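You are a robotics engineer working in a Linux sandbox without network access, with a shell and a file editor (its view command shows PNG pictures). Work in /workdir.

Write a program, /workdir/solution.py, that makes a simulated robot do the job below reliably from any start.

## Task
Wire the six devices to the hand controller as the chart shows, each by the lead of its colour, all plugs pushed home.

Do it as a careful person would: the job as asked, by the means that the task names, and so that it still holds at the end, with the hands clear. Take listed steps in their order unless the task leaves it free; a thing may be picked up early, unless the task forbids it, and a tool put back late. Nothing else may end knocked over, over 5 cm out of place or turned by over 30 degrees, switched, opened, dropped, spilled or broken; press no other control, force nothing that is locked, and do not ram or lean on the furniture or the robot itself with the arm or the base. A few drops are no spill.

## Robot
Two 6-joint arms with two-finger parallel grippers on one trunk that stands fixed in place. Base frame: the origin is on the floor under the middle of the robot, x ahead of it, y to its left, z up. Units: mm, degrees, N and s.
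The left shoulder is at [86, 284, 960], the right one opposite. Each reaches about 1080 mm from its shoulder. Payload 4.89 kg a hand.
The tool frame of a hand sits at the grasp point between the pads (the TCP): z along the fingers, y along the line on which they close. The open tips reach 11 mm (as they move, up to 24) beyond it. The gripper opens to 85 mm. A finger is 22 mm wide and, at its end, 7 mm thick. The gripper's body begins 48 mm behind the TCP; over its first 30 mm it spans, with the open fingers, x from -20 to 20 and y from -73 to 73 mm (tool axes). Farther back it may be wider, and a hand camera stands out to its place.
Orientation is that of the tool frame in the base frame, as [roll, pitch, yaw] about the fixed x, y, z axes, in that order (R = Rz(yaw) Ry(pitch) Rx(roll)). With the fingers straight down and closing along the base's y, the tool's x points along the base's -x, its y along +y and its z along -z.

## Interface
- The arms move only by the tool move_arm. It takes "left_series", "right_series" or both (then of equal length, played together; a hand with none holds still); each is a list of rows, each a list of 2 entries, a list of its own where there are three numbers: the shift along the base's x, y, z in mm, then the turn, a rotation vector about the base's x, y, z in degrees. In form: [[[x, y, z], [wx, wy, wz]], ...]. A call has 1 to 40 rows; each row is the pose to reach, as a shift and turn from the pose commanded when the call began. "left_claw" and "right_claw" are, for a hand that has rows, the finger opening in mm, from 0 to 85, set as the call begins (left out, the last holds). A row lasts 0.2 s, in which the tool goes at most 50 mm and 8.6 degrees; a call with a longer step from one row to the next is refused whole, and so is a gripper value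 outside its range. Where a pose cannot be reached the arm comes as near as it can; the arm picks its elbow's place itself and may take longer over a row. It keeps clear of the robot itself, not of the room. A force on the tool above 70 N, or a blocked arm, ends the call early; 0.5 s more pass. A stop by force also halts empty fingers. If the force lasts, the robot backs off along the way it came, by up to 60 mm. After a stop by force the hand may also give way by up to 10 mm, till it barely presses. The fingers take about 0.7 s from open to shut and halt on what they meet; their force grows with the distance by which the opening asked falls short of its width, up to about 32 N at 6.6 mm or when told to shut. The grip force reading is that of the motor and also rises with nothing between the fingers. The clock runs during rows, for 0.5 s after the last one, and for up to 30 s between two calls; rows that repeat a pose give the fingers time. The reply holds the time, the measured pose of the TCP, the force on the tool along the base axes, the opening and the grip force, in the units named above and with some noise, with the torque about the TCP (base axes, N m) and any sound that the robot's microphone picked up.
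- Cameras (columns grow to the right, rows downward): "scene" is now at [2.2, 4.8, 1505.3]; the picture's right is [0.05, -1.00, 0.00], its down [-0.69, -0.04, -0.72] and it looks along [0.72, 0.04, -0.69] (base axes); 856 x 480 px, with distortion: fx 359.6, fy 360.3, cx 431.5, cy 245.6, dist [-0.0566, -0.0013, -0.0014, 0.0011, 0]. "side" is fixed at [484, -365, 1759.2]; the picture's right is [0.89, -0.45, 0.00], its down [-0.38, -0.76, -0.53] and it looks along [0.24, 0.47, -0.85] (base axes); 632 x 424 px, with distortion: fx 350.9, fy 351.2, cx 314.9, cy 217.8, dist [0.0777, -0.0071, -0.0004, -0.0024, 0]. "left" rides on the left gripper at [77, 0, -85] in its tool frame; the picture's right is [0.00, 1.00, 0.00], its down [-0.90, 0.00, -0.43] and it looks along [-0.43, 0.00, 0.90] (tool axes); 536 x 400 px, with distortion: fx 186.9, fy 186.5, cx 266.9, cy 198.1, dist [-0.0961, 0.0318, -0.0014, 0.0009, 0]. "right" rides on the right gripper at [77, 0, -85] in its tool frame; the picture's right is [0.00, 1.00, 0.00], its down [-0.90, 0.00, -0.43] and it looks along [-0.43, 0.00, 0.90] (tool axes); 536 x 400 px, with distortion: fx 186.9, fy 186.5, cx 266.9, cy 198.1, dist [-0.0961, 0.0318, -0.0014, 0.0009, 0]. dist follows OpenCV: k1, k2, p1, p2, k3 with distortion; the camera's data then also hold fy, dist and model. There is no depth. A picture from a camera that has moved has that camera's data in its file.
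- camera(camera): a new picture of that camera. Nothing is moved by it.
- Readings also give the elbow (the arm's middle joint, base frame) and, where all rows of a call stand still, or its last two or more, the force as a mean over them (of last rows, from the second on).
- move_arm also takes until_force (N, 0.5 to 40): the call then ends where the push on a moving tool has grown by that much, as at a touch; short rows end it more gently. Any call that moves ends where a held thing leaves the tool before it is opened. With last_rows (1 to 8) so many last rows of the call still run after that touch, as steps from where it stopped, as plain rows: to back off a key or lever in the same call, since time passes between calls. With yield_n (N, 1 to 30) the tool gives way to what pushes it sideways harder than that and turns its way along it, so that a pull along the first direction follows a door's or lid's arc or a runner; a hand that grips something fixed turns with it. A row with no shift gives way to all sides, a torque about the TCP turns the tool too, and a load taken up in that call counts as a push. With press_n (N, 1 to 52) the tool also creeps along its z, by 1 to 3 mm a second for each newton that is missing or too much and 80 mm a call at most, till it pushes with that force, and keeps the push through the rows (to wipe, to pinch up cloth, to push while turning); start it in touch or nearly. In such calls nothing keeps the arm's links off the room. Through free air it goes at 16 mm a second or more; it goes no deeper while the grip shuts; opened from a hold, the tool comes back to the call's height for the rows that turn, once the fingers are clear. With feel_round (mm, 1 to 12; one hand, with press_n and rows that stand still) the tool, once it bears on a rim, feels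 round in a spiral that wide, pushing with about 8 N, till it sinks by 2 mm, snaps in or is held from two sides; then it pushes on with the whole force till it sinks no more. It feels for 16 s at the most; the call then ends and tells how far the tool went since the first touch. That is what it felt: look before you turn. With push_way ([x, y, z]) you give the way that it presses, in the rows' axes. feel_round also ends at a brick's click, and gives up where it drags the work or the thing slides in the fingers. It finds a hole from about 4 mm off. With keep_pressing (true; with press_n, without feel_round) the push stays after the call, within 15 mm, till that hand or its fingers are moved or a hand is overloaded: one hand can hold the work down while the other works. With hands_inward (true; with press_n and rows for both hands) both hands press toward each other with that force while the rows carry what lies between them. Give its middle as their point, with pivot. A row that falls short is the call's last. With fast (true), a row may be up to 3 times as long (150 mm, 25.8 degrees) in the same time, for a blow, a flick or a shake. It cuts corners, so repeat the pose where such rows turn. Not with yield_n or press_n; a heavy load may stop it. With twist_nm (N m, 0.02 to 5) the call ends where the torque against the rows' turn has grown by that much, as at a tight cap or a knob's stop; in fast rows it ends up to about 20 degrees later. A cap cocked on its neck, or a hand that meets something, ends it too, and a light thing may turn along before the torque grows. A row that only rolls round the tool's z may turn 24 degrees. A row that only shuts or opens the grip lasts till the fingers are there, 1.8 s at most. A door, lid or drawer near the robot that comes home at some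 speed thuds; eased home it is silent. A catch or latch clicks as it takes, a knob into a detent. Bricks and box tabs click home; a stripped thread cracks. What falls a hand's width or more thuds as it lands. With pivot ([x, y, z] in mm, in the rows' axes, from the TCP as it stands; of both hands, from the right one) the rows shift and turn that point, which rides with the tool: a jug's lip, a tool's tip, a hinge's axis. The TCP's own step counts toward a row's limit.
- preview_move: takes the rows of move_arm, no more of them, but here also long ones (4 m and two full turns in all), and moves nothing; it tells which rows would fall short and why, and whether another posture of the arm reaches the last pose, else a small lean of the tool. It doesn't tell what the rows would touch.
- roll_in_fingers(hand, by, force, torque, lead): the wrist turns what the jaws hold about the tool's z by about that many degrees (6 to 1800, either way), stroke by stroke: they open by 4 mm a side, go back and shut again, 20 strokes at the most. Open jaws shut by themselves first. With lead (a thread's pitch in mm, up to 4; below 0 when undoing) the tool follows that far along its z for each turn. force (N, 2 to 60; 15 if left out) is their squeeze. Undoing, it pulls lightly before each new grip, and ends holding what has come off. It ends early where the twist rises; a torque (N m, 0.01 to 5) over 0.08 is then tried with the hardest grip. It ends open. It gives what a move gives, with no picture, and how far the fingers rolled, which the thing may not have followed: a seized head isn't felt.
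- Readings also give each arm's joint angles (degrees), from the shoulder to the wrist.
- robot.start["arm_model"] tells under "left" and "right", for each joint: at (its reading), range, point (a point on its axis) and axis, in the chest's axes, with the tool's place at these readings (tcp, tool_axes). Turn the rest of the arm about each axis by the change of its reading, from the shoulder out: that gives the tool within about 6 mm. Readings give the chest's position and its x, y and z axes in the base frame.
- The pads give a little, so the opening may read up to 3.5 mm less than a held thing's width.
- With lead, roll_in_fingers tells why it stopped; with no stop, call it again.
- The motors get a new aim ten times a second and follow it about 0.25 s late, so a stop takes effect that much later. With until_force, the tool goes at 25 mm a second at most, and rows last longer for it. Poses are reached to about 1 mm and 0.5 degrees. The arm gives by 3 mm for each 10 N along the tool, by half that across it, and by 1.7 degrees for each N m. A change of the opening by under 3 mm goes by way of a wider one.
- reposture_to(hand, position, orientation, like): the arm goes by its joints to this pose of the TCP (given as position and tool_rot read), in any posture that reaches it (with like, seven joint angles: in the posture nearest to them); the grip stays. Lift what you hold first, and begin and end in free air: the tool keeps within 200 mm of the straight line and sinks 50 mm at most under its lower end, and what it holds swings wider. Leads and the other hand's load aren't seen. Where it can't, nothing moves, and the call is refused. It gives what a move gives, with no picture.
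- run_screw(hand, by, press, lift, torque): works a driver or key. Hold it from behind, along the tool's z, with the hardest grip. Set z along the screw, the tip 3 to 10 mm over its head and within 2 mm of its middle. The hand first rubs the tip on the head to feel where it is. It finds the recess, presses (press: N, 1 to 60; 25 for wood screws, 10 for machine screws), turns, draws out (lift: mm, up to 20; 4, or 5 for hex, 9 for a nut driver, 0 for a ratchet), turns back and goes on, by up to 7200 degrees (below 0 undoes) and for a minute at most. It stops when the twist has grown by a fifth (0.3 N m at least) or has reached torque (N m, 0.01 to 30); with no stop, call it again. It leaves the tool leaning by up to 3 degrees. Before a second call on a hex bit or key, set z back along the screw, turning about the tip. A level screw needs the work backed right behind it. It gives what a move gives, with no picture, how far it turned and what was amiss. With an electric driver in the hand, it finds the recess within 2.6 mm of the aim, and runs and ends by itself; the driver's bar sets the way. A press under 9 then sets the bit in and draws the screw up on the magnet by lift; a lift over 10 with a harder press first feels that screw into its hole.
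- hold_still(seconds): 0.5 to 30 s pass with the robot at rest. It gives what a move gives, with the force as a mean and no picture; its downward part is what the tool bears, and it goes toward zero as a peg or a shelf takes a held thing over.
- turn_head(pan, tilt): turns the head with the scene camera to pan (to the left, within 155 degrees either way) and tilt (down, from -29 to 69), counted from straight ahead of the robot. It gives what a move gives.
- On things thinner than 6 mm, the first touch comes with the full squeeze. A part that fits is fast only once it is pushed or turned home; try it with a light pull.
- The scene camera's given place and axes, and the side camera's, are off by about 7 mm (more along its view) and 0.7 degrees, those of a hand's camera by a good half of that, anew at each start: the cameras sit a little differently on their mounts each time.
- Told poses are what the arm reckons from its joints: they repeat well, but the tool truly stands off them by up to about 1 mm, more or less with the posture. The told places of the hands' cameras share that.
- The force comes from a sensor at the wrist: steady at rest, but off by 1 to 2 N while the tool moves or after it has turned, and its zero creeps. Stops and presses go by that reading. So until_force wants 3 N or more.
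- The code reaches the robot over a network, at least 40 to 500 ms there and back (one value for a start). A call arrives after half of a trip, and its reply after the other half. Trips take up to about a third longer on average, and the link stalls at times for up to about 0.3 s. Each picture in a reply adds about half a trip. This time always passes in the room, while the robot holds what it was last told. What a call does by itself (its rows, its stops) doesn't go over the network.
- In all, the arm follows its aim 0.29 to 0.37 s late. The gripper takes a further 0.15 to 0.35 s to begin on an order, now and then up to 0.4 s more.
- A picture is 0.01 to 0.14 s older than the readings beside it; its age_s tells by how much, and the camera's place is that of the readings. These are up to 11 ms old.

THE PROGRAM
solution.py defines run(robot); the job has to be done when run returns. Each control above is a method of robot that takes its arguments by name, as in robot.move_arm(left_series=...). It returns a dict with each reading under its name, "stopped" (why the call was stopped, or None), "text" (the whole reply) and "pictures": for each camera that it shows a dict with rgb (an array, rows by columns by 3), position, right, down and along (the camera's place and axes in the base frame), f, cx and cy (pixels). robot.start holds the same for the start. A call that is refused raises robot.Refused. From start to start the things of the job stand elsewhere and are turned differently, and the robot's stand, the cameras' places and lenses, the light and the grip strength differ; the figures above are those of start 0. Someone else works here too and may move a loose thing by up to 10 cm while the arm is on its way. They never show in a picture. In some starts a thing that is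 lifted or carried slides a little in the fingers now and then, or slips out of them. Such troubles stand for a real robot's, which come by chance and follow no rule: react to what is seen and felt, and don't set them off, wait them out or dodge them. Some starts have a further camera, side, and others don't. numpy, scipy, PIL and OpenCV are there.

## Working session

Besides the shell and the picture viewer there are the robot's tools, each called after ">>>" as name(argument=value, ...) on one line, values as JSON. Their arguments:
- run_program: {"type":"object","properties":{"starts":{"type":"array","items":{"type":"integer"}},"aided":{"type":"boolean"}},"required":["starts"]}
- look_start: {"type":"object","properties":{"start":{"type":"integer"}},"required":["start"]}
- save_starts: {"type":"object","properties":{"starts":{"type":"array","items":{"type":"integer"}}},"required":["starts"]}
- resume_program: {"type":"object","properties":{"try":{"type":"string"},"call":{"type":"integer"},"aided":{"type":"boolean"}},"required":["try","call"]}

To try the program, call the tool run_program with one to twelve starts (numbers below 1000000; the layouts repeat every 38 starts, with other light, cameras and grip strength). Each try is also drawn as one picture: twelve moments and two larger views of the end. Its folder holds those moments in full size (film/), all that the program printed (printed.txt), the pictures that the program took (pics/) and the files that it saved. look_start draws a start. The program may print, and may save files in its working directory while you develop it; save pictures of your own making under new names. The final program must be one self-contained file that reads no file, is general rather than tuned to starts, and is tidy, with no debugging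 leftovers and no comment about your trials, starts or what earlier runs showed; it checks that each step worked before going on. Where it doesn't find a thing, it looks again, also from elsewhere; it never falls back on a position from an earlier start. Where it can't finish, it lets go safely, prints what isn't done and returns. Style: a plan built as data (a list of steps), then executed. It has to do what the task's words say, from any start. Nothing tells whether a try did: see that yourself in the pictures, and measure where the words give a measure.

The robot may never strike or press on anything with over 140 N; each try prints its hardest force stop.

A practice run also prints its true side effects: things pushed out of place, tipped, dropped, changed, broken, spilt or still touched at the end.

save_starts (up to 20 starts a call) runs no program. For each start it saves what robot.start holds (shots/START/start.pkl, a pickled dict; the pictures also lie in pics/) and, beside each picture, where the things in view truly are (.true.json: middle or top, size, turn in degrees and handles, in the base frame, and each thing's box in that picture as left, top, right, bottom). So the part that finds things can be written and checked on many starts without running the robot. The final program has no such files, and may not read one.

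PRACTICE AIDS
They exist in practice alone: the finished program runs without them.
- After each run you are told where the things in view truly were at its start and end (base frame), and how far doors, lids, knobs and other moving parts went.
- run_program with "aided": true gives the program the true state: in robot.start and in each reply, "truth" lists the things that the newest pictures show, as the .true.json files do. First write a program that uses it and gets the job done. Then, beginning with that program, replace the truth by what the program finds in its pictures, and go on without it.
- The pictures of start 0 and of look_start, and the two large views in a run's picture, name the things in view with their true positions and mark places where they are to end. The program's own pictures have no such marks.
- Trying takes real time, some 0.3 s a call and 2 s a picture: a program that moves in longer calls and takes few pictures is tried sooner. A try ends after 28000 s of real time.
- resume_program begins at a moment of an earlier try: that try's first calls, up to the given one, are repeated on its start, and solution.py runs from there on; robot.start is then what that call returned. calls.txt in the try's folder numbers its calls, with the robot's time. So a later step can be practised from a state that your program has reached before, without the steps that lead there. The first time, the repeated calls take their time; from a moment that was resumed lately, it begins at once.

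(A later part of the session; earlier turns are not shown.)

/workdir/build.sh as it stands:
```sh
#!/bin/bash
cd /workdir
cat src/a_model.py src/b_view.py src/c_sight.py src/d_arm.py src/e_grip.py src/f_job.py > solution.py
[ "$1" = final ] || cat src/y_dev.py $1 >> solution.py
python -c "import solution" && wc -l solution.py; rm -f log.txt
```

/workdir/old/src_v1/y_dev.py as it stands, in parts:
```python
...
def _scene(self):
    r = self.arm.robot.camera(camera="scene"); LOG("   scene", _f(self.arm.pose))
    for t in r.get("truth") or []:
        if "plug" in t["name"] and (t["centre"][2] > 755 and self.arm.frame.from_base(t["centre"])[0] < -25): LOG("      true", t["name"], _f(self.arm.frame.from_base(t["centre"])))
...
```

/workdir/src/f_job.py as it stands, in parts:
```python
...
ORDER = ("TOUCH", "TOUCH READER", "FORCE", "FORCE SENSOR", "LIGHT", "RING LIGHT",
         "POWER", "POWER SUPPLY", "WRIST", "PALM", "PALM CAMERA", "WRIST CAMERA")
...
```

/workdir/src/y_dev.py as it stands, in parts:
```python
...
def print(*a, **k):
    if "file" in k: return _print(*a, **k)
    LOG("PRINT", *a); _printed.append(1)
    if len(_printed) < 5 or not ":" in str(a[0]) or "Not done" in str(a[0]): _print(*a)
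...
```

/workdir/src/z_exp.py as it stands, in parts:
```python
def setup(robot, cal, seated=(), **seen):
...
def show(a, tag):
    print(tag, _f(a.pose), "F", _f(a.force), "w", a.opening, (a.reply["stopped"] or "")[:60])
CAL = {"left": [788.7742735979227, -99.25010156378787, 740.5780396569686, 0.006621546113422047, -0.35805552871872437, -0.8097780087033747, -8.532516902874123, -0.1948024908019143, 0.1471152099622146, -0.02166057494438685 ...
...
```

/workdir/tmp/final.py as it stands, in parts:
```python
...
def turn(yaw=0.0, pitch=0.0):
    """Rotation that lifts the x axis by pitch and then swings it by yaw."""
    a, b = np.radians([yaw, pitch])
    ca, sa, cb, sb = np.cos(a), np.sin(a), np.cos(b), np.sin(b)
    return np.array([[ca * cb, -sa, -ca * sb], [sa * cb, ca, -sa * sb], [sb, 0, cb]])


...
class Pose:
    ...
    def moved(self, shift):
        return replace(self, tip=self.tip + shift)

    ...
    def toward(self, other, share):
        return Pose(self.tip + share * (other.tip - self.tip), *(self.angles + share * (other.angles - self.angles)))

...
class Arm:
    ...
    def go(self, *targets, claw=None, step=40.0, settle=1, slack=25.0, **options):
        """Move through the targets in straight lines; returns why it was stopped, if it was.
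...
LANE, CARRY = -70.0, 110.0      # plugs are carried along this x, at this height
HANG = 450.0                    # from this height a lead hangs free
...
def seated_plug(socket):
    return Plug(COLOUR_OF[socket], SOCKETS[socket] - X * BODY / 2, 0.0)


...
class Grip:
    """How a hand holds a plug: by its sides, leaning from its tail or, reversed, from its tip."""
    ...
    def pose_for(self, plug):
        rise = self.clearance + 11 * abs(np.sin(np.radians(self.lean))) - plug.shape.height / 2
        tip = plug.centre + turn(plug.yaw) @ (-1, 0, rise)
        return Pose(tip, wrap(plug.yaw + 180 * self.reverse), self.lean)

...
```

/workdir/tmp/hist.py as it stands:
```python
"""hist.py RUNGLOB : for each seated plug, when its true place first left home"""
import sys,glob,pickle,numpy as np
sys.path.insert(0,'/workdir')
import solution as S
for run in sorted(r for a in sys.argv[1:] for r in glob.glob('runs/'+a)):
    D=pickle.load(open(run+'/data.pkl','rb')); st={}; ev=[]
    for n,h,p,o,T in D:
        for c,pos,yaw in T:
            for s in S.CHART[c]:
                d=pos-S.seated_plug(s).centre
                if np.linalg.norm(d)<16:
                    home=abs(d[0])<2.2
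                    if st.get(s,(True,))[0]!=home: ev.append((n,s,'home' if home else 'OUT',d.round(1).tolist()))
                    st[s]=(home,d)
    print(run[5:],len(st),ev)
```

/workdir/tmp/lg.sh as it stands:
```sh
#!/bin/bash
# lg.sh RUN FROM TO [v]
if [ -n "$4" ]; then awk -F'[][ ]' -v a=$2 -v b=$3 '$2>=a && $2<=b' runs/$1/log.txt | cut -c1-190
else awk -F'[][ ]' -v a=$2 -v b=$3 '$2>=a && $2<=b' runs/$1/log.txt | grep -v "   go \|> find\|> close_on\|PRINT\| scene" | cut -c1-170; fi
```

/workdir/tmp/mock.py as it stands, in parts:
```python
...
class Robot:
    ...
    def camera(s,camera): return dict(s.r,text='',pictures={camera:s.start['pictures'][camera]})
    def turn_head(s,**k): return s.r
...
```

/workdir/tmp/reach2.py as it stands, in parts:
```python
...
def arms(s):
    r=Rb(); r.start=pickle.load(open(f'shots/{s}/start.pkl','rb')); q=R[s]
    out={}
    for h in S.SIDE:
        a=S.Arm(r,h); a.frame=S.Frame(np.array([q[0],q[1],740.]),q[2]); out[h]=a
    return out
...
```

```bash
cd /workdir && python tmp/ins.py '020_*' ; python tmp/hist.py '020_*'; ls runs/020_start31; sed -n 80,92p runs/020_start31/calls.txt | cut -c1-400
```

```text
020_20 062 TOUCH c5.1 dx0.8 dz0.3 |  | < is_fast True
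020_20 079 TOUCH READER c1.4 dx1.9 dz0.3 |  | < is_fast True
020_20 101 FORCE c1.7 dx0.7 dz0.3 |  | < is_fast True
020_20 118 FORCE SENSOR c1.3 dx1.9 dz0.3 |  | < is_fast True
020_20 141 LIGHT c5.0 dx0.0 dz-1.2 |  | < is_fast True
020_20 158 RING LIGHT c2.3 dx0.2 dz-1.2 |  | < is_fast True
020_20 180 POWER c1.8 None |  | < is_fast True
020_20 197 POWER SUPPLY c2.1 None |  | < is_fast True
020_20 219 WRIST c1.4 dx1.4 dz-1.7 |  | < is_fast True
020_20 242 PALM c2.0 dx1.1 dz-0.2 |  | < is_fast True
020_20 259 PALM CAMERA c1.6 dx0.8 dz2.8 |  | < is_fast True
020_20 278 WRIST CAMERA c2.1 dx2.4 dz-1.7 |  | < is_fast True
020_22 062 TOUCH c1.9 dx2.2 dz1.3 |  | < is_fast True
020_22 079 TOUCH READER c1.4 dx-0.6 dz1.3 |  | < is_fast True
020_22 101 FORCE c1.5 dx1.2 dz1.3 |  | < is_fast True
020_22 161 LIGHT c1.7 dx1.8 dz0.0 |  | < is_fast True
020_22 195 RING LIGHT c1.3 dx1.9 dz1.3 |  | < is_fast True
020_22 219 POWER c1.7 None |  | < is_fast True
020_22 236 POWER SUPPLY c2.1 None |  | < is_fast True
020_22 258 WRIST c1.4 dx2.6 dz-0.5 |  | < is_fast True
020_22 281 PALM c1.5 dx1.2 dz0.8 |  | < is_fast True
020_22 298 PALM CAMERA c1.7 dx-0.9 dz3.8 |  | < is_fast True
020_22 318 WRIST CAMERA c2.1 dx3.0 dz-0.5 |  | < is_fast True
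020_23 062 TOUCH c2.1 dx0.8 dz0.0 |  | < is_fast True
020_23 080 TOUCH READER c2.0 dx1.7 dz0.1 |  | < is_fast True
020_23 103 FORCE c1.4 dx1.3 dz0.0 |  | < is_fast True
020_23 130 FORCE SENSOR c2.0 dx0.8 dz0.0 |  | < is_fast True
020_23 154 LIGHT c4.4 dx1.8 dz0.1 |  | < is_fast True
020_23 171 RING LIGHT c2.1 dx1.2 dz0.1 |  | < is_fast True
020_23 193 POWER c1.8 None |  | < is_fast True
020_23 210 POWER SUPPLY c1.8 None |  | < is_fast True
020_23 232 WRIST c1.9 dx1.2 dz-0.4 |  | < is_fast True
020_23 255 PALM c1.5 dx-0.3 dz-0.5 |  | < is_fast True
020_23 272 PALM CAMERA c1.4 dx1.1 dz0.5 |  | < is_fast True
020_23 291 WRIST CAMERA c2.4 dx2.6 dz-0.4 |  | < is_fast True
020_24 062 TOUCH c1.5 dx0.4 dz0.4 |  | < is_fast True
020_24 080 TOUCH READER c1.5 dx2.0 dz-0.3 |  | < is_fast True
020_24 103 FORCE c2.0 dx1.2 dz0.4 |  | < is_fast True
020_24 120 FORCE SENSOR c1.6 dx2.3 dz0.4 |  | < is_fast True
020_24 143 LIGHT c1.6 dx0.7 dz-0.3 |  | < is_fast True
020_24 161 RING LIGHT c5.1 dx2.0 dz1.4 |  | < is_fast True
020_24 185 POWER c1.5 None |  | < is_fast True
020_24 202 POWER SUPPLY c1.2 None |  | < is_fast True
020_24 224 WRIST c4.5 dx1.3 dz-0.8 |  | < is_fast True
020_24 247 PALM c1.4 dx-1.4 dz-0.1 |  | < is_fast True
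020_24 264 PALM CAMERA c1.6 dx0.8 dz1.9 |  | < is_fast True
020_24 283 WRIST CAMERA c2.2 dx2.8 dz-0.8 |  | < is_fast True
020_25 062 TOUCH c1.8 dx0.7 dz0.5 |  | < is_fast True
020_25 079 TOUCH READER c1.7 dx2.3 dz0.5 |  | < is_fast True
020_25 101 FORCE c2.1 dx1.2 dz0.5 |  | < is_fast True
020_25 118 FORCE SENSOR c1.7 dx2.3 dz0.5 |  | < is_fast True
020_25 141 LIGHT c1.0 dx0.2 dz-0.3 |  | < is_fast True
020_25 158 RING LIGHT c4.8 dx-1.1 dz1.7 |  | < is_fast True
020_25 181 POWER c1.8 None |  | < is_fast True
020_25 198 POWER SUPPLY c1.4 None |  | < is_fast True
020_25 289 WRIST c2.0 dx0.7 dz1.2 |  | < is_fast True
020_25 313 PALM c1.7 dx0.5 dz0.0 |  | < is_fast True
020_25 330 PALM CAMERA c1.3 dx0.6 dz0.0 |  | < is_fast True
020_25 366 WRIST c1.4 dx0.6 dz0.0 |  | < is_fast True
020_25 401 WRIST c1.5 dx0.6 dz0.0 |  | < is_fast True
020_25 436 WRIST c2.0 dx0.6 dz0.0 |  | < is_fast True
020_25 534 WRIST c1.8 dx11.3 dz7.2 |  | < is_fast True
020_25 564 WRIST CAMERA c5.8 dx-9.1 dz6.2 |  | !! insert the right hand
020_25 575 WRIST CAMERA c5.7 dx-9.1 dz8.2 |  | !! insert the right hand
020_26 062 TOUCH c1.7 dx1.1 dz0.0 |  | < is_fast True
020_26 080 TOUCH READER c1.4 dx2.4 dz0.4 |  | < is_fast True
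020_26 103 FORCE c5.0 dx0.2 dz0.0 |  | < is_fast True
020_26 120 FORCE SENSOR c1.4 dx1.7 dz0.0 |  | < is_fast True
020_26 143 LIGHT c1.6 dx2.1 dz0.4 |  | < is_fast True
020_26 160 RING LIGHT c4.9 dx3.6 dz0.4 |  | < is_fast True
020_26 183 POWER c2.0 None |  | < is_fast True
020_26 200 POWER SUPPLY c2.4 None |  | < is_fast True
020_26 222 WRIST c1.5 dx2.0 dz-0.1 |  | < is_fast True
020_26 244 PALM c2.2 dx-0.4 dz-0.5 |  | < is_fast True
020_26 262 PALM CAMERA c1.9 dx0.6 dz2.5 |  | < is_fast True
020_26 282 WRIST CAMERA c1.8 dx1.3 dz0.9 |  | < is_fast True
020_27 062 TOUCH c1.0 dx1.6 dz0.0 |  | < is_fast True
020_27 080 TOUCH READER c1.5 dx1.1 dz0.2 |  | < is_fast True
020_27 103 FORCE c2.0 dx0.6 dz0.0 |  | < is_fast True
020_27 120 FORCE SENSOR c1.5 dx0.3 dz0.0 |  | < is_fast True
020_27 143 LIGHT c1.4 dx1.6 dz0.2 |  | < is_fast True
020_27 161 RING LIGHT c5.5 dx-0.1 dz2.2 |  | < is_fast True
020_27 187 POWER c1.9 None |  | < is_fast True
020_27 204 POWER SUPPLY c1.2 None |  | < is_fast True
020_27 226 WRIST c1.6 dx0.9 dz-0.3 |  | < is_fast True
020_27 248 PALM c1.8 dx0.5 dz-0.5 |  | < is_fast True
020_27 265 PALM CAMERA c1.5 dx0.0 dz2.5 |  | < is_fast True
020_27 284 WRIST CAMERA c1.6 dx2.1 dz-0.3 |  | < is_fast True
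020_29 062 TOUCH c4.8 dx0.3 dz0.3 |  | < is_fast True
020_29 080 TOUCH READER c1.7 dx0.7 dz-0.7 |  | < is_fast True
020_29 103 FORCE c1.5 dx0.7 dz0.3 |  | < is_fast True
020_29 120 FORCE SENSOR c1.9 dx0.6 dz0.3 |  | < is_fast True
020_29 143 LIGHT c1.3 dx0.6 dz-0.7 |  | < is_fast True
020_29 161 RING LIGHT c4.1 dx1.9 dz0.3 |  | < is_fast True
020_29 184 POWER c0.7 None |  | < is_fast True
020_29 201 POWER SUPPLY c1.1 None |  | < is_fast True
020_29 223 WRIST c1.9 dx1.1 dz-1.2 |  | < is_fast True
020_29 245 PALM c1.8 dx0.9 dz-0.2 |  | < is_fast True
020_29 262 PALM CAMERA c2.0 dx-1.4 dz2.8 |  | < is_fast True
020_30 062 TOUCH c1.8 dx-0.1 dz0.8 |  | < is_fast True
020_30 090 TOUCH READER c1.7 dx1.8 dz0.8 |  | < is_fast True
020_30 113 FORCE c1.5 dx0.0 dz0.8 |  | < is_fast True
020_30 130 FORCE SENSOR c1.0 dx1.1 dz0.8 |  | < is_fast True
020_30 153 LIGHT c1.7 dx0.8 dz0.2 |  | < is_fast True
020_30 171 RING LIGHT c1.2 dx0.8 dz0.8 |  | < is_fast True
020_30 194 POWER c1.6 None |  | < is_fast True
020_30 211 POWER SUPPLY c1.3 None |  | < is_fast True
020_30 234 WRIST c1.0 dx0.7 dz-0.3 |  | < is_fast True
020_30 256 PALM c1.7 dx0.1 dz0.3 |  | < is_fast True
020_30 273 PALM CAMERA c1.6 dx-0.3 dz3.3 |  | < is_fast True
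020_30 292 WRIST CAMERA c1.7 dx8.3 dz2.7 |  | < is_fast True
020_31 062 TOUCH c1.5 dx0.5 dz0.1 |  | < is_fast True
020_31 102 FORCE c1.7 dx-0.4 dz0.1 |  | < is_fast True
020_31 120 FORCE SENSOR c3.5 dx-0.8 dz3.1 |  | < is_fast True
020_31 143 LIGHT c1.3 dx1.4 dz-0.6 |  | < is_fast True
020_31 161 RING LIGHT c5.0 dx4.9 dz3.4 |  | < is_fast True
020_31 184 POWER c1.7 None |  | < is_fast True
020_31 201 POWER SUPPLY c4.3 None |  | < is_fast True
020_31 223 WRIST c1.4 dx0.8 dz-1.1 |  | < is_fast True
020_31 246 PALM c2.0 dx0.1 dz-0.4 |  | < is_fast True
020_31 263 PALM CAMERA c1.4 dx-0.1 dz1.6 |  | < is_fast True
020_31 282 WRIST CAMERA c1.0 dx5.0 dz-0.1 |  | < is_fast True
020_32 062 TOUCH c1.8 dx1.7 dz1.4 |  | < is_fast True
020_32 080 TOUCH READER c1.5 dx0.3 dz1.1 |  | < is_fast True
020_32 103 FORCE c1.6 dx1.5 dz1.4 |  | < is_fast True
020_32 137 FORCE c1.2 dx1.5 dz1.4 |  | < is_fast True
020_32 155 FORCE SENSOR c1.3 dx-0.1 dz1.4 |  | < is_fast True
020_32 179 LIGHT c1.4 dx1.2 dz1.1 |  | < is_fast True
020_32 198 RING LIGHT c4.4 dx3.2 dz3.4 |  | < is_fast True
020_32 224 POWER c1.8 None |  | < is_fast True
020_32 241 POWER SUPPLY c4.7 None |  | < is_fast True
020_32 263 WRIST c1.9 dx1.5 dz0.6 |  | < is_fast True
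020_32 285 PALM c1.7 dx0.3 dz0.9 |  | < is_fast True
020_32 302 PALM CAMERA c1.3 dx0.7 dz3.9 |  | < is_fast True
020_32 322 WRIST CAMERA c1.2 dx1.4 dz0.6 |  | < is_fast True
020_33 062 TOUCH c2.0 dx0.6 dz0.5 |  | < is_fast True
020_33 079 TOUCH READER c0.8 dx-0.1 dz0.5 |  | < is_fast True
020_33 101 FORCE c1.9 dx1.0 dz0.5 |  | < is_fast True
020_33 118 FORCE SENSOR c1.4 dx-0.4 dz0.5 |  | < is_fast True
020_33 141 LIGHT c1.6 dx-0.3 dz-1.3 |  | < is_fast True
020_33 158 RING LIGHT c1.2 dx2.4 dz-1.3 |  | < is_fast True
020_33 180 POWER c1.5 None |  | < is_fast True
020_33 207 POWER SUPPLY c1.0 None |  | < is_fast True
020_33 230 WRIST c1.7 dx1.3 dz-1.8 |  | < is_fast True
020_33 271 PALM CAMERA c1.9 dx0.5 dz3.0 |  | < is_fast True
020_33 290 WRIST CAMERA c2.1 dx3.9 dz-1.8 |  | < is_fast True
150
020_start20 10 []
020_start22 10 [(113, 'FORCE', 'OUT', [2.4, -1.1, 0.7]), (152, 'FORCE', 'home', [1.6, 0.1, -0.6]), (192, 'FORCE', 'OUT', [2.4, -1.1, 0.7]), (192, 'FORCE SENSOR', 'OUT', [2.4, -2.4, 0.7]), (210, 'FORCE', 'home', [1.6, 0.1, -0.6]), (210, 'FORCE SENSOR', 'home', [1.6, -0.9, -0.6]), (271, 'FORCE', 'OUT', [2.4, -1.1, 0.7]), (271, 'FORCE SENSOR', 'OUT', [2.4, -2.4, 0.7]), (271, 'WRIST', 'OUT', [2.2, -1.1, 0.7]), (313, 'FORCE', 'home', [1.6, 0.1, -0.6]), (313, 'FORCE SENSOR', 'home', [1.6, -0.9, -0.6]), (313, 'WRIST', 'home', [1.6, 0.1, -0.6]), (332, 'FORCE', 'OUT', [2.4, -1.1, 0.7]), (332, 'FORCE SENSOR', 'OUT', [2.4, -2.4, 0.7]), (332, 'WRIST', 'OUT', [2.2, -1.1, 0.7]), (336, 'FORCE', 'home', [1.6, 0.1, -0.6]), (336, 'FORCE SENSOR', 'home', [1.6, -0.9, -0.6]), (336, 'WRIST', 'home', [1.6, 0.1, -0.6]), (343, 'FORCE', 'OUT', [2.4, -1.1, 0.7]), (343, 'FORCE SENSOR', 'OUT', [2.4, -2.4, 0.7]), (343, 'WRIST', 'OUT', [2.2, -1.1, 0.7]), (347, 'FORCE', 'home', [1.6, 0.1, -0.6]),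 (347, 'FORCE SENSOR', 'home', [1.6, -0.9, -0.6]), (347, 'WRIST', 'home', [1.6, 0.1, -0.6])]
020_start23 10 []
020_start24 10 []
020_start25 10 [(659, 'POWER', 'OUT', [-3.3, 0.5, -1.9]), (674, 'PALM', 'OUT', [-7.2, -1.5, -6.9])]
020_start26 10 []
020_start27 10 []
020_start29 10 []
020_start30 10 []
020_start31 10 [(93, 'TOUCH READER', 'OUT', [-9.2, 1.2, -1.5]), (175, 'RING LIGHT', 'OUT', [3.5, -0.8, -1.2])]
020_start32 10 []
020_start33 10 []
calls.txt
data.pkl
film
film.png
log.txt
pics
printed.txt
solution.py
80 171.1 s move_arm
81 175.8 s move_arm
82 177.6 s move_arm
83 179.2 s move_arm
84 181.8 s move_arm
85 190.0 s move_arm
86 191.4 s move_arm
87 193.0 s move_arm
88 195.1 s move_arm
89 196.9 s move_arm
90 198.1 s move_arm
91 199.3 s move_arm
92 202.7 s move_arm
```

```bash
cd /workdir && cat tmp/dat.py; cat tmp/pp.py; cat tmp/scn.py; head -30 tmp/cross2.py; tmp/lg.sh 020_start25 125 300 | head -90
```

```text
import sys,glob,re,json,pickle
sys.path.insert(0,'/workdir'); sys.path.insert(0,'/workdir/tmp')
import numpy as np, cv2
from geo import load
import solution as S
def cal(run):
    out={}
    import os
    txt=open(run+'/printed.txt').read()
    for f in glob.glob(run+'/**/log.txt',recursive=True): txt+=open(f).read()
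    for l in txt.split('\n'):
        if 'CAL ' in l:
            l=l[l.index('CAL '):]
            v=eval(l.split(' ',2)[2]); out[l.split()[1]]=(S.Frame(np.array(v[:3]),v[3]),np.array(v[4:]))
    return out
def views(run,hand=None):
    c=cal(run); out=[]
    for f in sorted(glob.glob(run+'/pics/*.png')):
        h=f[:-4].split('_')[-1]
        if h in c and '/000' not in f and hand in (None,h):
            v=S.View(load(f[:-4]),*c[h]); v.name=f.split('/')[-1][:-4]; out.append(v)
    return out
def view(run,name):
    c=cal(run); f=glob.glob(f'{run}/pics/{name}*.png')[0]; h=f[:-4].split('_')[-1]
    return S.View(load(f[:-4]),*c[h])
def sheet(ims,cols,out='tmp/a.png'):
    n=len(ims); ims=list(ims)+[ims[0]*0]*cols
    cv2.imwrite(out,np.vstack([np.hstack(ims[i:i+cols]) for i in range(0,n,cols)])[...,::-1].astype(np.uint8))
def truth(s,frame):
    T={}
    for cc in ['scene','left','right','side']:
        for t in json.load(open(f'/workdir/shots/{s%38}/pics/000_{cc}.true.json'))['things']:
            if 'plug' in t['name']: T[(t['name'],tuple(t['centre']))]=t
    out=[]
    for k,t in sorted(T.items()):
        c=k[0].split()[0]; yaw=t['yaw']+90-frame.yaw
        out.append((c,frame.from_base(k[1])+S.turn(yaw)[:,0]*(10-S.SHAPES[c].tip)/2,yaw))
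    return out
def hand_of(v,frame):
    p=v.picture; r,d,a=(np.array(p[k]) for k in ('right','down','along'))
    s,c=np.sin(np.radians(25.5)),np.cos(np.radians(25.5))
    A=np.array([-c*d-s*a,r,-s*d+c*a]).T; tcp=np.array(p['position'])-A@[77,0,-85]
    arm=S.Arm.__new__(S.Arm); arm.frame=frame
    return arm.as_pose(tcp,A)
def sight(run,name,opening=85):
    v=view(run,name); h=glob.glob(f'{run}/pics/{name}*.png')[0][:-4].split('_')[-1]
    return S.Sight(v,hand_of(v,cal(run)[h][0]),opening)
PAL={'white':(255,255,255),'black':(255,0,255),'yellow':(255,255,0),'green':(0,255,0),'blue':(0,80,255),'red':(255,0,0)}
def paint(s):
    im=s.view.rgb*.3
    for c,m in s.colours.items(): im=im+(m*s.free)[...,None]*np.array(PAL[c])*.8
    im[...,2]+=(1-s.free)*70
    return np.clip(im,0,255).astype(np.uint8)
def draw(im,v,plug,col=(0,255,255),k=1,off=(0,0)):
    for part in plug.parts():
        cv2.polylines(im,[cv2.convexHull((((v.project(part)-off+.5)*k-.5)*16).astype(np.int32))],True,col,1,cv2.LINE_AA,4)
"""pp.py RUN n1 n2 ... : montage of the hand pictures whose log call numbers are given"""
import sys,glob,re
sys.path.insert(0,'/workdir/tmp')
import cv2, numpy as np
def table(run):
    files=[f for f in sorted(glob.glob(run+'/pics/*.png'),key=lambda f:int(f.split('/')[-1].split('_')[0])) if '/000' not in f and ('left' in f or 'right' in f)]
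    ns=[int(l[1:].split()[0]) for l in open(run+'/log.txt') if '   pic ' in l]
    assert len(files)==len(ns),(len(files),len(ns))
    return dict(zip(ns,files))
if __name__=='__main__':
    run='runs/'+sys.argv[1]; T=table(run); ims=[]
    for n in sys.argv[2:]:
        im=cv2.imread(T[int(n)])[:330]; im=np.clip(im*1.25,0,255).astype(np.uint8); cv2.putText(im,n,(5,15),0,.5,(0,255,255),1); ims.append(im)
    cols=3 if len(ims)>4 else 2; n=len(ims); ims+=[ims[0]*0]*cols
    out=np.vstack([np.hstack(ims[i:i+cols]) for i in range(0,n,cols)])
    if cols==2: out=cv2.resize(out,None,fx=1.4,fy=1.4,interpolation=cv2.INTER_CUBIC)
    cv2.imwrite('tmp/a.png',out)
"""scn.py RUN [CALRUN]: all scene pictures of a run, cropped round the rig"""
import sys,glob
sys.path.insert(0,'/workdir/tmp')
from dat import *
run='runs/'+sys.argv[1]; fr=cal('runs/'+sys.argv[-1])['left'][0]; ims=[]
for f in sorted(glob.glob(run+'/pics/*scene.png'),key=lambda f:int(f.split('/')[-1].split('_')[0])):
    if '/000' in f: continue
    v=S.View(load(f[:-4]),fr); u,w=v.project(np.array([-30,0,0.])); k=1.35; box=(200,90,90)
    im=cv2.warpAffine(v.rgb,np.float32([[k,0,-k*(u-box[0])],[0,k,-k*(w-box[1])]]),(int(2*box[0]*k),int((box[1]+box[2])*k)),flags=cv2.INTER_CUBIC)
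    im=np.clip(im*1.3,0,255).astype(np.uint8); cv2.putText(im,f.split('/')[-1][:3],(5,15),0,.5,(255,255,0),1); ims.append(im)
sheet(ims,3)
import sys; sys.path.insert(0,'tmp')
from dat import *
ims=[]
for s,px,py in ((0,632,205),(2,1505-820,190),(8,712,655-380),(14,1480-820,590-380),(16,632,925-760),(19,1530-820,995-760),(28,200,1320-1140),(34,930-820,1350-1140)):
    run=f'runs/006_start{s}'; vs=views(run)
    c=S.MAP[::-1,::-1][60+py,110+px]
    L=[v for v in vs if 'left' in v.name][-3:]+[v for v in vs if 'right' in v.name][-3:]
    L=[v for v in L if 0<v.project(c)[1]<250]
    v=min(L,key=lambda v:np.linalg.norm(v.eye-c))
    g=S.grid(c[0]+np.arange(60,-60,-.3),c[1]+np.arange(60,-60,-.3),3)
    uv=v.project(g).astype(np.float32)
    im=cv2.remap(v.rgb,uv[...,0],uv[...,1],cv2.INTER_CUBIC); cv2.putText(im,str(s),(5,25),0,1,(255,0,0),2); ims.append(np.clip(im*1.3,0,255))
sheet(ims,4)
[126 304] < is_fast True
[128 307] == fill LIGHT 0
[132 316]    pic right <[120.0, -386.1, 175.2] y0 l15> w 85.3
[132 316]       true yellow [108.5, -367.3, 5.1] -3.0
[132 316] < find [<yellow [108.5, -367.0, 6.0] y-4 s0.93>, <yellow [158.9, -403.6, 6.0] y0 s0.93>]
[132 316] > examine <right l20 c1.5> <yellow [108.5, -367.0, 6.0] y-4 s0.93>
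[134 319]    pic right <[107.5, -367.3, 64.7] y-4 l20> w 25.8
[134 319]       true yellow [108.5, -367.3, 5.1] -3.0
[134 319] < examine [<yellow [108.3, -367.0, 6.0] y-3 s1.07>, ]
[137 326] < close_on <right l20 c1.0>
[137 326] > hoist <right l20 c1.0> <yellow [-15.0, 23.0, 32.0] y0 s0.00> [-85.0, -252.0, 0.0]
[141 356] > insert <right l20 c1.0> LIGHT 0
[148 374] < is_fast True
[150 377] == fill RING LIGHT 0
[153 381]    pic right <[-59.4, -251.9, 175.1] y-0 l5> w 84.7
[153 381] < find [<yellow [-109.0, -288.0, 6.0] y-84 s0.91>]
[153 381] > examine <right l20 c1.5> <yellow [-109.0, -288.0, 6.0] y-84 s0.91>
[155 387]    pic right <[-109.6, -287.1, 64.7] y-84 l20> w 26.5
[155 387]       true yellow [-108.8, -287.6, 7.1] -82.0
[155 387] < examine [<yellow [-108.8, -288.7, 6.0] y-84 s1.05>, ]
[158 394] < close_on <right l20 c4.8>
[158 394] > insert <right l20 c4.8> RING LIGHT 0
[167 418] < is_fast True
[169 421] == fill POWER 0
[172 427]    pic right <[120.4, -427.2, 174.8] y0 l15> w 85.3
[172 427] < find [<red [95.2, -416.0, 6.5] y9 s0.93>, <red [155.2, -438.8, 6.5] y10 s0.90>]
[172 427] > examine <right l20 c1.5> <red [95.2, -416.0, 6.5] y9 s0.93>
[174 430]    pic right <[94.5, -416.2, 65.4] y9 l20> w 27.2
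[174 430] < examine [<red [94.8, -415.6, 6.5] y9 s1.07>, ]
[177 438] < close_on <right l20 c1.8>
[177 438] > hoist <right l20 c1.8> <red [-15.0, -23.0, 32.0] y0 s0.00> [-85.0, -298.0, 0.0]
[181 468] > insert <right l20 c1.8> POWER 0
[188 485] < is_fast True
[190 488] == fill POWER SUPPLY 0
[193 493]    pic right <[-59.8, -297.9, 175.0] y0 l5> w 85.3
[193 493] < find [<red [-77.2, -299.5, 6.5] y-74 s0.91>]
[193 493] > examine <right l20 c1.5> <red [-77.2, -299.5, 6.5] y-74 s0.91>
[195 498]    pic right <[-77.7, -298.8, 64.8] y-74 l20> w 26.9
[195 498] < examine [<red [-77.1, -298.6, 6.5] y-75 s1.05>, ]
[198 505] < close_on <right l20 c1.4>
[198 505] > insert <right l20 c1.4> POWER SUPPLY 0
[206 526] < is_fast True
[208 530] == fill WRIST 0
[211 533]    pic right <[120.1, -315.9, 174.3] y0 l15> w 85.3
[213 536]    pic right <[109.7, -399.9, 175.6] y-0 l15> w 85.3
[215 539]    pic right <[-39.2, -300.3, 174.5] y-0 l5> w 85.3
[217 543]    pic right <[-40.6, -479.7, 175.0] y0 l5> w 85.3
[219 548]    pic right <[-39.8, -0.1, 175.4] y-0 l5> w 85.3
[222 556]    pic left <[-40.4, 300.0, 175.2] y-0 l5> w 85.3
[224 560]    pic left <[110.4, 400.4, 174.9] y-0 l15> w 85.3
[226 562]    pic left <[-40.1, 480.2, 174.8] y0 l5> w 85.3
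[226 562]       true white [-36.5, 467.5, 4.9] 8.1
[226 562] < find [<black [-112.2, -96.6, 5.5] y-94 s0.59>, <black [-120.6, -140.1, 5.5] y-80 s0.60>]
[227 566] > examine <right l20 c1.5> <black [-112.2, -96.6, 5.5] y-94 s0.59>
[229 571]    pic right <[-111.7, -95.6, 65.3] y-94 l20> w 31.3
[229 571]       true black [-112.8, -101.1, 6.1] -94.0
[229 571] !! examine the black plug is not where it was seen
[230 571] > let_go 
[230 571] == fill WRIST 1
[233 578]    pic right <[-60.1, -118.7, 174.7] y0 l5> w 85.3
[235 582]    pic right <[-40.0, 0.2, 175.1] y-0 l5> w 85.3
[237 586]    pic right <[-40.3, -300.0, 175.3] y0 l5> w 85.3
[239 590]    pic right <[110.6, -400.2, 174.7] y0 l15> w 85.3
[241 594]    pic right <[-40.2, -480.3, 175.0] y0 l5> w 85.3
[244 601]    pic left <[-40.0, 299.7, 175.1] y0 l5> w 85.3
[246 604]    pic left <[110.3, 401.1, 175.1] y0 l15> w 85.3
[248 607]    pic left <[-39.9, 479.3, 175.0] y0 l5> w 85.3
[248 607]       true white [-36.5, 467.5, 4.9] 8.1
[248 607] < find [<black [-120.3, -142.5, 5.5] y-81 s0.70>, <black [-112.2, -100.8, 5.5] y-96 s0.66>]
[249 611] > examine <right l20 c1.5> <black [-120.3, -142.5, 5.5] y-81 s0.70>
[251 616]    pic right <[-120.4, -141.1, 64.5] y-81 l20> w 31.3
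[251 616]       true black [-120.6, -143.1, 4.1] -80.0
[251 616] < examine [<black [-120.2, -142.0, 5.5] y-79 s0.70>, ]
[254 623] < close_on <right l20 c6.4>
[254 623] > hoist <right l20 c6.4> <black [-15.0, 69.0, 32.0] y0 s0.00> [-85.0, -206.0, 0.0]
[255 631] !! hoist the right hand was stopped: stopped in row 10 (right hand): the force on the tool changed by as much as was asked; the commanded pose now lies on the r
[255 631] > put_down  <right l20 c6.4> WRIST
[255 631] < best_spot <black [130.0, -440.0, 5.5] y0 s0.00>
[255 631] > hoist <right l20 c6.4> <black [130.0, -440.0, 5.5] y0 s0.00> [-105.0, -440.0, 0.0]
[256 632] !! hoist the right hand was stopped: stopped in row 2 (right hand): the force on the tool changed by as much as was asked; the commanded pose now lies on the ro
[257 632] > let_go 
[260 646] == fill WRIST 2
[263 652]    pic right <[-59.8, -440.5, 175.3] y0 l5> w 85.3
[265 655]    pic right <[-40.3, -479.5, 174.9] y0 l5> w 85.3
[267 658]    pic right <[-39.8, -300.3, 175.2] y0 l5> w 85.3
[269 662]    pic right <[109.8, -400.3, 174.6] y0 l15> w 85.3
[271 666]    pic right <[-39.6, 0.6, 174.8] y-0 l5> w 85.3
[274 675]    pic left <[-40.1, 299.9, 174.3] y-0 l5> w 85.3
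[276 678]    pic left <[110.0, 399.7, 175.4] y0 l15> w 85.3
[278 681]    pic left <[-39.8, 480.7, 175.4] y-0 l5> w 85.3
```

```bash
cd /workdir && python tmp/pp.py 020_start25 132 153 155 172 193 219; grep -n "pic " runs/020_start25/log.txt | sed -n 1,24p | cut -c1-90
```

```text
2:[005 10]    pic left <[-30.7, 40.1, 174.4] y0 l35> w 85.3
3:[007 12]    pic left <[-9.2, 0.0, 125.3] y0 l35> w 85.3
4:[009 14]    pic left <[-25.7, -40.0, 79.8] y-0 l25> w 85.3
5:[011 16]    pic left <[-24.8, 69.5, 80.6] y0 l25> w 85.3
6:[013 20]    pic left <[-29.9, 70.3, 95.0] y-40 l35> w 85.3
7:[015 23]    pic left <[-30.7, 10.1, 94.9] y35 l35> w 85.3
8:[017 26]    pic left <[-39.6, 30.0, 70.2] y0 l45> w 85.3
9:[019 29]    pic left <[-29.6, 30.0, 129.9] y0 l15> w 85.3
11:[022 36]    pic left <[-40.2, 299.8, 174.6] y0 l5> w 85.3
12:[024 39]    pic left <[110.5, 400.2, 174.8] y-0 l15> w 85.3
14:[026 43]    pic left <[-40.0, 480.1, 175.6] y-0 l5> w 85.3
17:[029 51]    pic right <[-30.0, -40.4, 175.0] y0 l35> w 85.3
18:[031 53]    pic right <[-10.0, 0.1, 125.2] y0 l35> w 85.3
19:[033 55]    pic right <[-25.0, 39.9, 80.5] y-0 l25> w 85.3
20:[035 57]    pic right <[-24.7, -70.0, 79.3] y0 l25> w 85.3
21:[037 60]    pic right <[-30.0, -69.8, 95.4] y40 l35> w 85.3
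22:[039 64]    pic right <[-30.3, -10.4, 95.4] y-35 l35> w 85.3
23:[041 67]    pic right <[-40.7, -30.0, 69.7] y0 l45> w 85.3
24:[043 70]    pic right <[-29.6, -29.8, 129.8] y0 l15> w 85.3
26:[046 76]    pic right <[-40.2, -300.3, 174.8] y0 l5> w 85.3
27:[048 81]    pic right <[110.6, -400.2, 175.3] y-0 l15> w 85.3
28:[050 85]    pic right <[-40.0, -479.8, 174.7] y-0 l5> w 85.3
31:[053 94]    pic left <[92.0, 390.7, 174.7] y0 l15> w 85.3
36:[055 98]    pic left <[57.8, 365.1, 65.3] y22 l20> w 25.8
```

View /workdir/tmp/a.png

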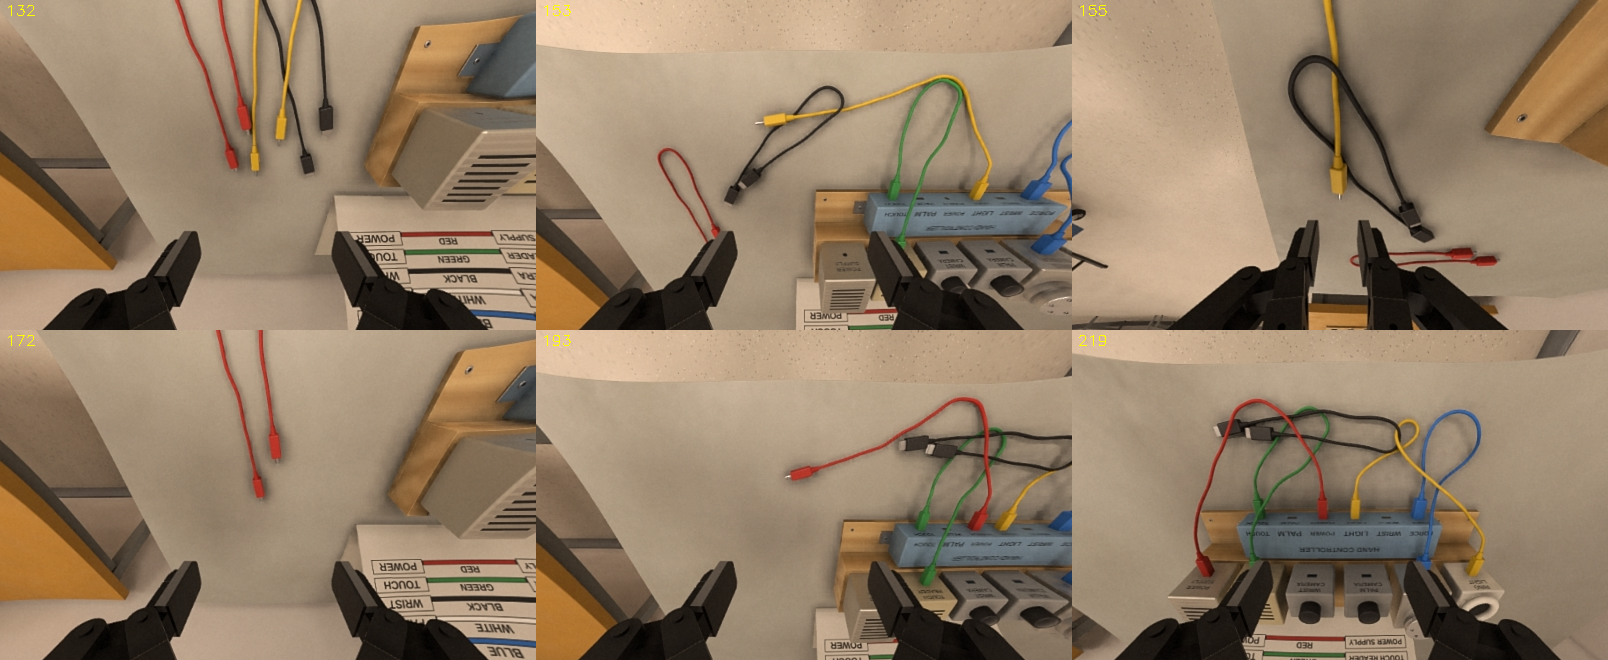

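```bash
cd /workdir && cat src/z_base.py src/z_exp.py; cat tmp/cal.py; ls runs/020_start25/pics | grep -v "left\|right" | head
```

```text
def setup(robot, cal, seated=(), **seen):
    job = Job(robot)
    for h, v in cal.items():
        a = job.arms[h]; a.frame = Frame(np.array(v[:3]), v[3]); a.mount = np.array(v[4:])
    job.seated = set(seated)
    for c in CHART: job.side[c] = 1 if c in ("blue", "green", "white") else -1
    job.last_seen = {c: [np.array([*p, 0.])] for c, p in seen.items()}
    job.working = min(job.arms.values(), key=lambda a: a.pose.tip[2])
    return job
def show(a, tag):
    print(tag, _f(a.pose), "F", _f(a.force), "w", a.opening, (a.reply["stopped"] or "")[:60])

def setup(robot, cal, seated=(), **seen):
    job = Job(robot)
    for h, v in cal.items():
        a = job.arms[h]; a.frame = Frame(np.array(v[:3]), v[3]); a.mount = np.array(v[4:])
    job.seated = set(seated)
    for c in CHART: job.side[c] = 1 if c in ("blue", "green", "white") else -1
    job.last_seen = {c: [np.array([*p, 0.])] for c, p in seen.items()}
    job.working = min(job.arms.values(), key=lambda a: a.pose.tip[2])
    return job
def show(a, tag):
    print(tag, _f(a.pose), "F", _f(a.force), "w", a.opening, (a.reply["stopped"] or "")[:60])
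CAL = {"left": [788.7742735979227, -99.25010156378787, 740.5780396569686, 0.006621546113422047, -0.35805552871872437, -0.8097780087033747, -8.532516902874123, -0.1948024908019143, 0.1471152099622146, -0.02166057494438685], "right": [789.448114541888, -100.462698710864, 740.9919771668334, -0.0815664536414655, -6.380882820277807, -0.16528402126348904, -4.240276483908465, 0.006941484459596909, 0.046953829897345124, -0.4136411538558141]}
def _run(robot):
    job = setup(robot, CAL, ORDER[:10], white=(-85, 260), black=(-85, -260))
    job.layings = dict.fromkeys(CHART, 1)
    robot.camera(camera="scene")
    job.start_over("white"); robot.camera(camera="scene")
    perform(job, Step("white", functools.partial(job.fill, "PALM CAMERA"), 6))
    # forced: black is taken out and stowed
    g = job.grip_seated("WRIST"); g.draw_out("WRIST"); job.seated.remove("WRIST")
    job.overview = job.arms["right"].look()
    job.put_down(g, "WRIST"); robot.camera(camera="scene")
    perform(job, Step("black", functools.partial(job.fill, "WRIST"), 4)); robot.camera(camera="scene")
    perform(job, Step("black", functools.partial(job.fill, "WRIST CAMERA"), 6))
    job.park(0)
import sys
print("CAL = {"+", ".join('"%s": %s'%(l.split()[3],l.split(' ',4)[4].strip()) for l in open(f'/workdir/runs/{sys.argv[1]}/log.txt') if ' CAL ' in l)+"}")
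000_scene.json
000_scene.png
000_side.json
000_side.png
004_scene.json
004_scene.png
271_scene.json
271_scene.png
299_scene.json
299_scene.png
```

```bash
cd /workdir && cp -r src old/src_v4 && { cat src/z_base.py; python tmp/cal.py 020_start25; cat <<'EOF'
def _run(robot):
    job = setup(robot, CAL, ORDER[:4])
    arm = job.arms["right"]; job.working = arm
    grip = Grip(arm, 20, False, 1.0); goal = seated_plug("LIGHT"); landing = np.array([-85, -252, 0.])
    robot.turn_head(pan=-25, tilt=40)
    here = arm.aim
    yaw = 90
    def over(spread, height):
        return grip.pose_for(replace(goal, centre=landing + turn(yaw) @ (spread, 0, height), yaw=yaw))
    top = replace(here, tip=np.array([60, here.tip[1], HANG]))
    front = replace(top.toward(over(0, HANG), 0.5), tip=np.array([LANE, top.tip[1], HANG]))
    for p in [here.moved(Z*60).toward(top, s) for s in (0, .3, .55, .8, 1)] + [front, over(30, HANG), over(30, 370), over(100, 290), over(190, 180)]:
        arm.go(p, step=20, settle=1); show(arm, "")
        robot.camera(camera="scene"); robot.camera(camera="side")
EOF
} > src/z_exp.py && ./build.sh src/z_exp.py
```

```text
1405 solution.py
```

>>> resume_program(try="020_start25", call=137, aided=true)

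```text
start 25: the program ran to its end; ended at 357 s after 32 calls; force stops 0; side effects: hc yellow lead a is still touched; picture: runs/021_start25/film.png
truly, at the start (base frame, mm): yellow lead middle [810.0, -431.0, 745.0]; yellow plug middle [900.0, -418.0, 746.0], turned -93.0 degrees; yellow plug middle [951.0, -454.0, 746.0], turned -90.0 degrees; blue lead middle [797.0, 232.0, 743.0]; blue plug middle [887.0, 227.0, 747.0], turned -81.0 degrees; blue plug middle [936.0, 269.0, 747.0], turned -81.0 degrees; white lead middle [666.0, 423.0, 742.0]; white plug middle [754.0, 416.0, 745.0], turned -82.0 degrees; white plug middle [804.0, 457.0, 745.0], turned -82.0 degrees; black lead middle [813.0, -404.0, 743.0]; black plug middle [885.0, -358.0, 745.0], turned -78.0 degrees; black plug middle [954.0, -374.0, 745.0], turned -71.0 degrees; green lead middle [763.0, 300.0, 742.0]; green plug middle [852.0, 316.0, 746.0], turned -67.0 degrees; green plug middle [889.0, 369.0, 746.0], turned -67.0 degrees; red lead middle [803.0, -501.0, 742.0]
truly, at the end (base frame, mm): yellow lead middle [660.0, -213.0, 807.0]; yellow plug middle [704.0, -110.0, 921.0], turned 0.0 degrees; yellow plug middle [698.0, -367.0, 747.0], turned -150.0 degrees; blue lead middle [720.0, 89.0, 770.0]; blue plug middle [841.0, 63.0, 825.0], turned -90.0 degrees; blue plug middle [776.0, 64.0, 772.0], turned -90.0 degrees; white lead middle [666.0, 423.0, 742.0]; white plug middle [754.0, 416.0, 745.0], turned -82.0 degrees; white plug middle [804.0, 457.0, 745.0], turned -82.0 degrees; black lead middle [713.0, -331.0, 746.0]; black plug middle [792.0, -369.0, 745.0], turned -124.0 degrees; black plug middle [836.0, -392.0, 748.0], turned -104.0 degrees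; green lead middle [703.0, -146.0, 774.0]; green plug middle [777.0, -165.0, 772.0], turned -90.0 degrees; green plug middle [841.0, -164.0, 825.0], turned -90.0 degrees; red lead middle [803.0, -501.0, 742.0]
 <[107.6, -366.6, 64.9] y-3 l20> F [-0.4, -0.5, -1.0] w 11.9 
 <[93.0, -366.5, 180.7] y-3 l20> F [0.2, 0.2, -1.5] w 11.9 
 <[81.9, -366.4, 277.2] y-3 l20> F [-0.1, 0.3, -1.6] w 11.9 
 <[69.3, -367.0, 373.1] y-3 l20> F [-0.4, -0.5, -1.1] w 11.9 
 <[59.3, -366.7, 450.0] y-3 l20> F [-0.9, 0.1, -1.4] w 11.9 
 <[-70.5, -366.6, 450.5] y44 l20> F [0.6, 2.0, -1.5] w 11.9 
 <[-85.7, -222.8, 449.1] y90 l20> F [0.8, 3.5, -2.8] w 11.9 
 <[-85.1, -222.9, 369.4] y90 l20> F [0.9, 4.4, -2.1] w 11.9 
 <[-85.3, -153.2, 288.9] y90 l20> F [1.0, 4.0, -2.2] w 11.9 
 <[-85.5, -63.0, 179.2] y90 l20> F [1.2, 3.4, -2.1] w 11.9 
clock 356.4 calls 32
```

```bash
cd /workdir && python - <<'EOF'
import glob,cv2,numpy as np
fs=sorted(glob.glob('runs/021_start25/pics/*_scene.png'),key=lambda f:int(f.split('/')[-1].split('_')[0]))
print(fs)
ims=[cv2.resize(cv2.imread(f)[40:340,280:580],None,fx=1.35,fy=1.35,interpolation=cv2.INTER_CUBIC) for f in fs if '/000' not in f][:10]
out=np.vstack([np.hstack(ims[i:i+5]) for i in (0,5)])
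cv2.imwrite('tmp/a.png',np.clip(out*1.3,0,255).astype(np.uint8))
fs=sorted(glob.glob('runs/021_start25/pics/*_side.png'),key=lambda f:int(f.split('/')[-1].split('_')[0]))
ims=[cv2.imread(f) for f in fs if '/000' not in f][:10]
out=np.vstack([np.hstack(ims[i:i+3]) for i in (1,4,7)])
cv2.imwrite('tmp/b.png',np.clip(out*1.3,0,255).astype(np.uint8))
EOF
```

```text
['runs/021_start25/pics/172_scene.png', 'runs/021_start25/pics/175_scene.png', 'runs/021_start25/pics/178_scene.png', 'runs/021_start25/pics/181_scene.png', 'runs/021_start25/pics/184_scene.png', 'runs/021_start25/pics/187_scene.png', 'runs/021_start25/pics/190_scene.png', 'runs/021_start25/pics/193_scene.png', 'runs/021_start25/pics/196_scene.png', 'runs/021_start25/pics/199_scene.png', 'runs/021_start25/pics/201_scene.png']
```

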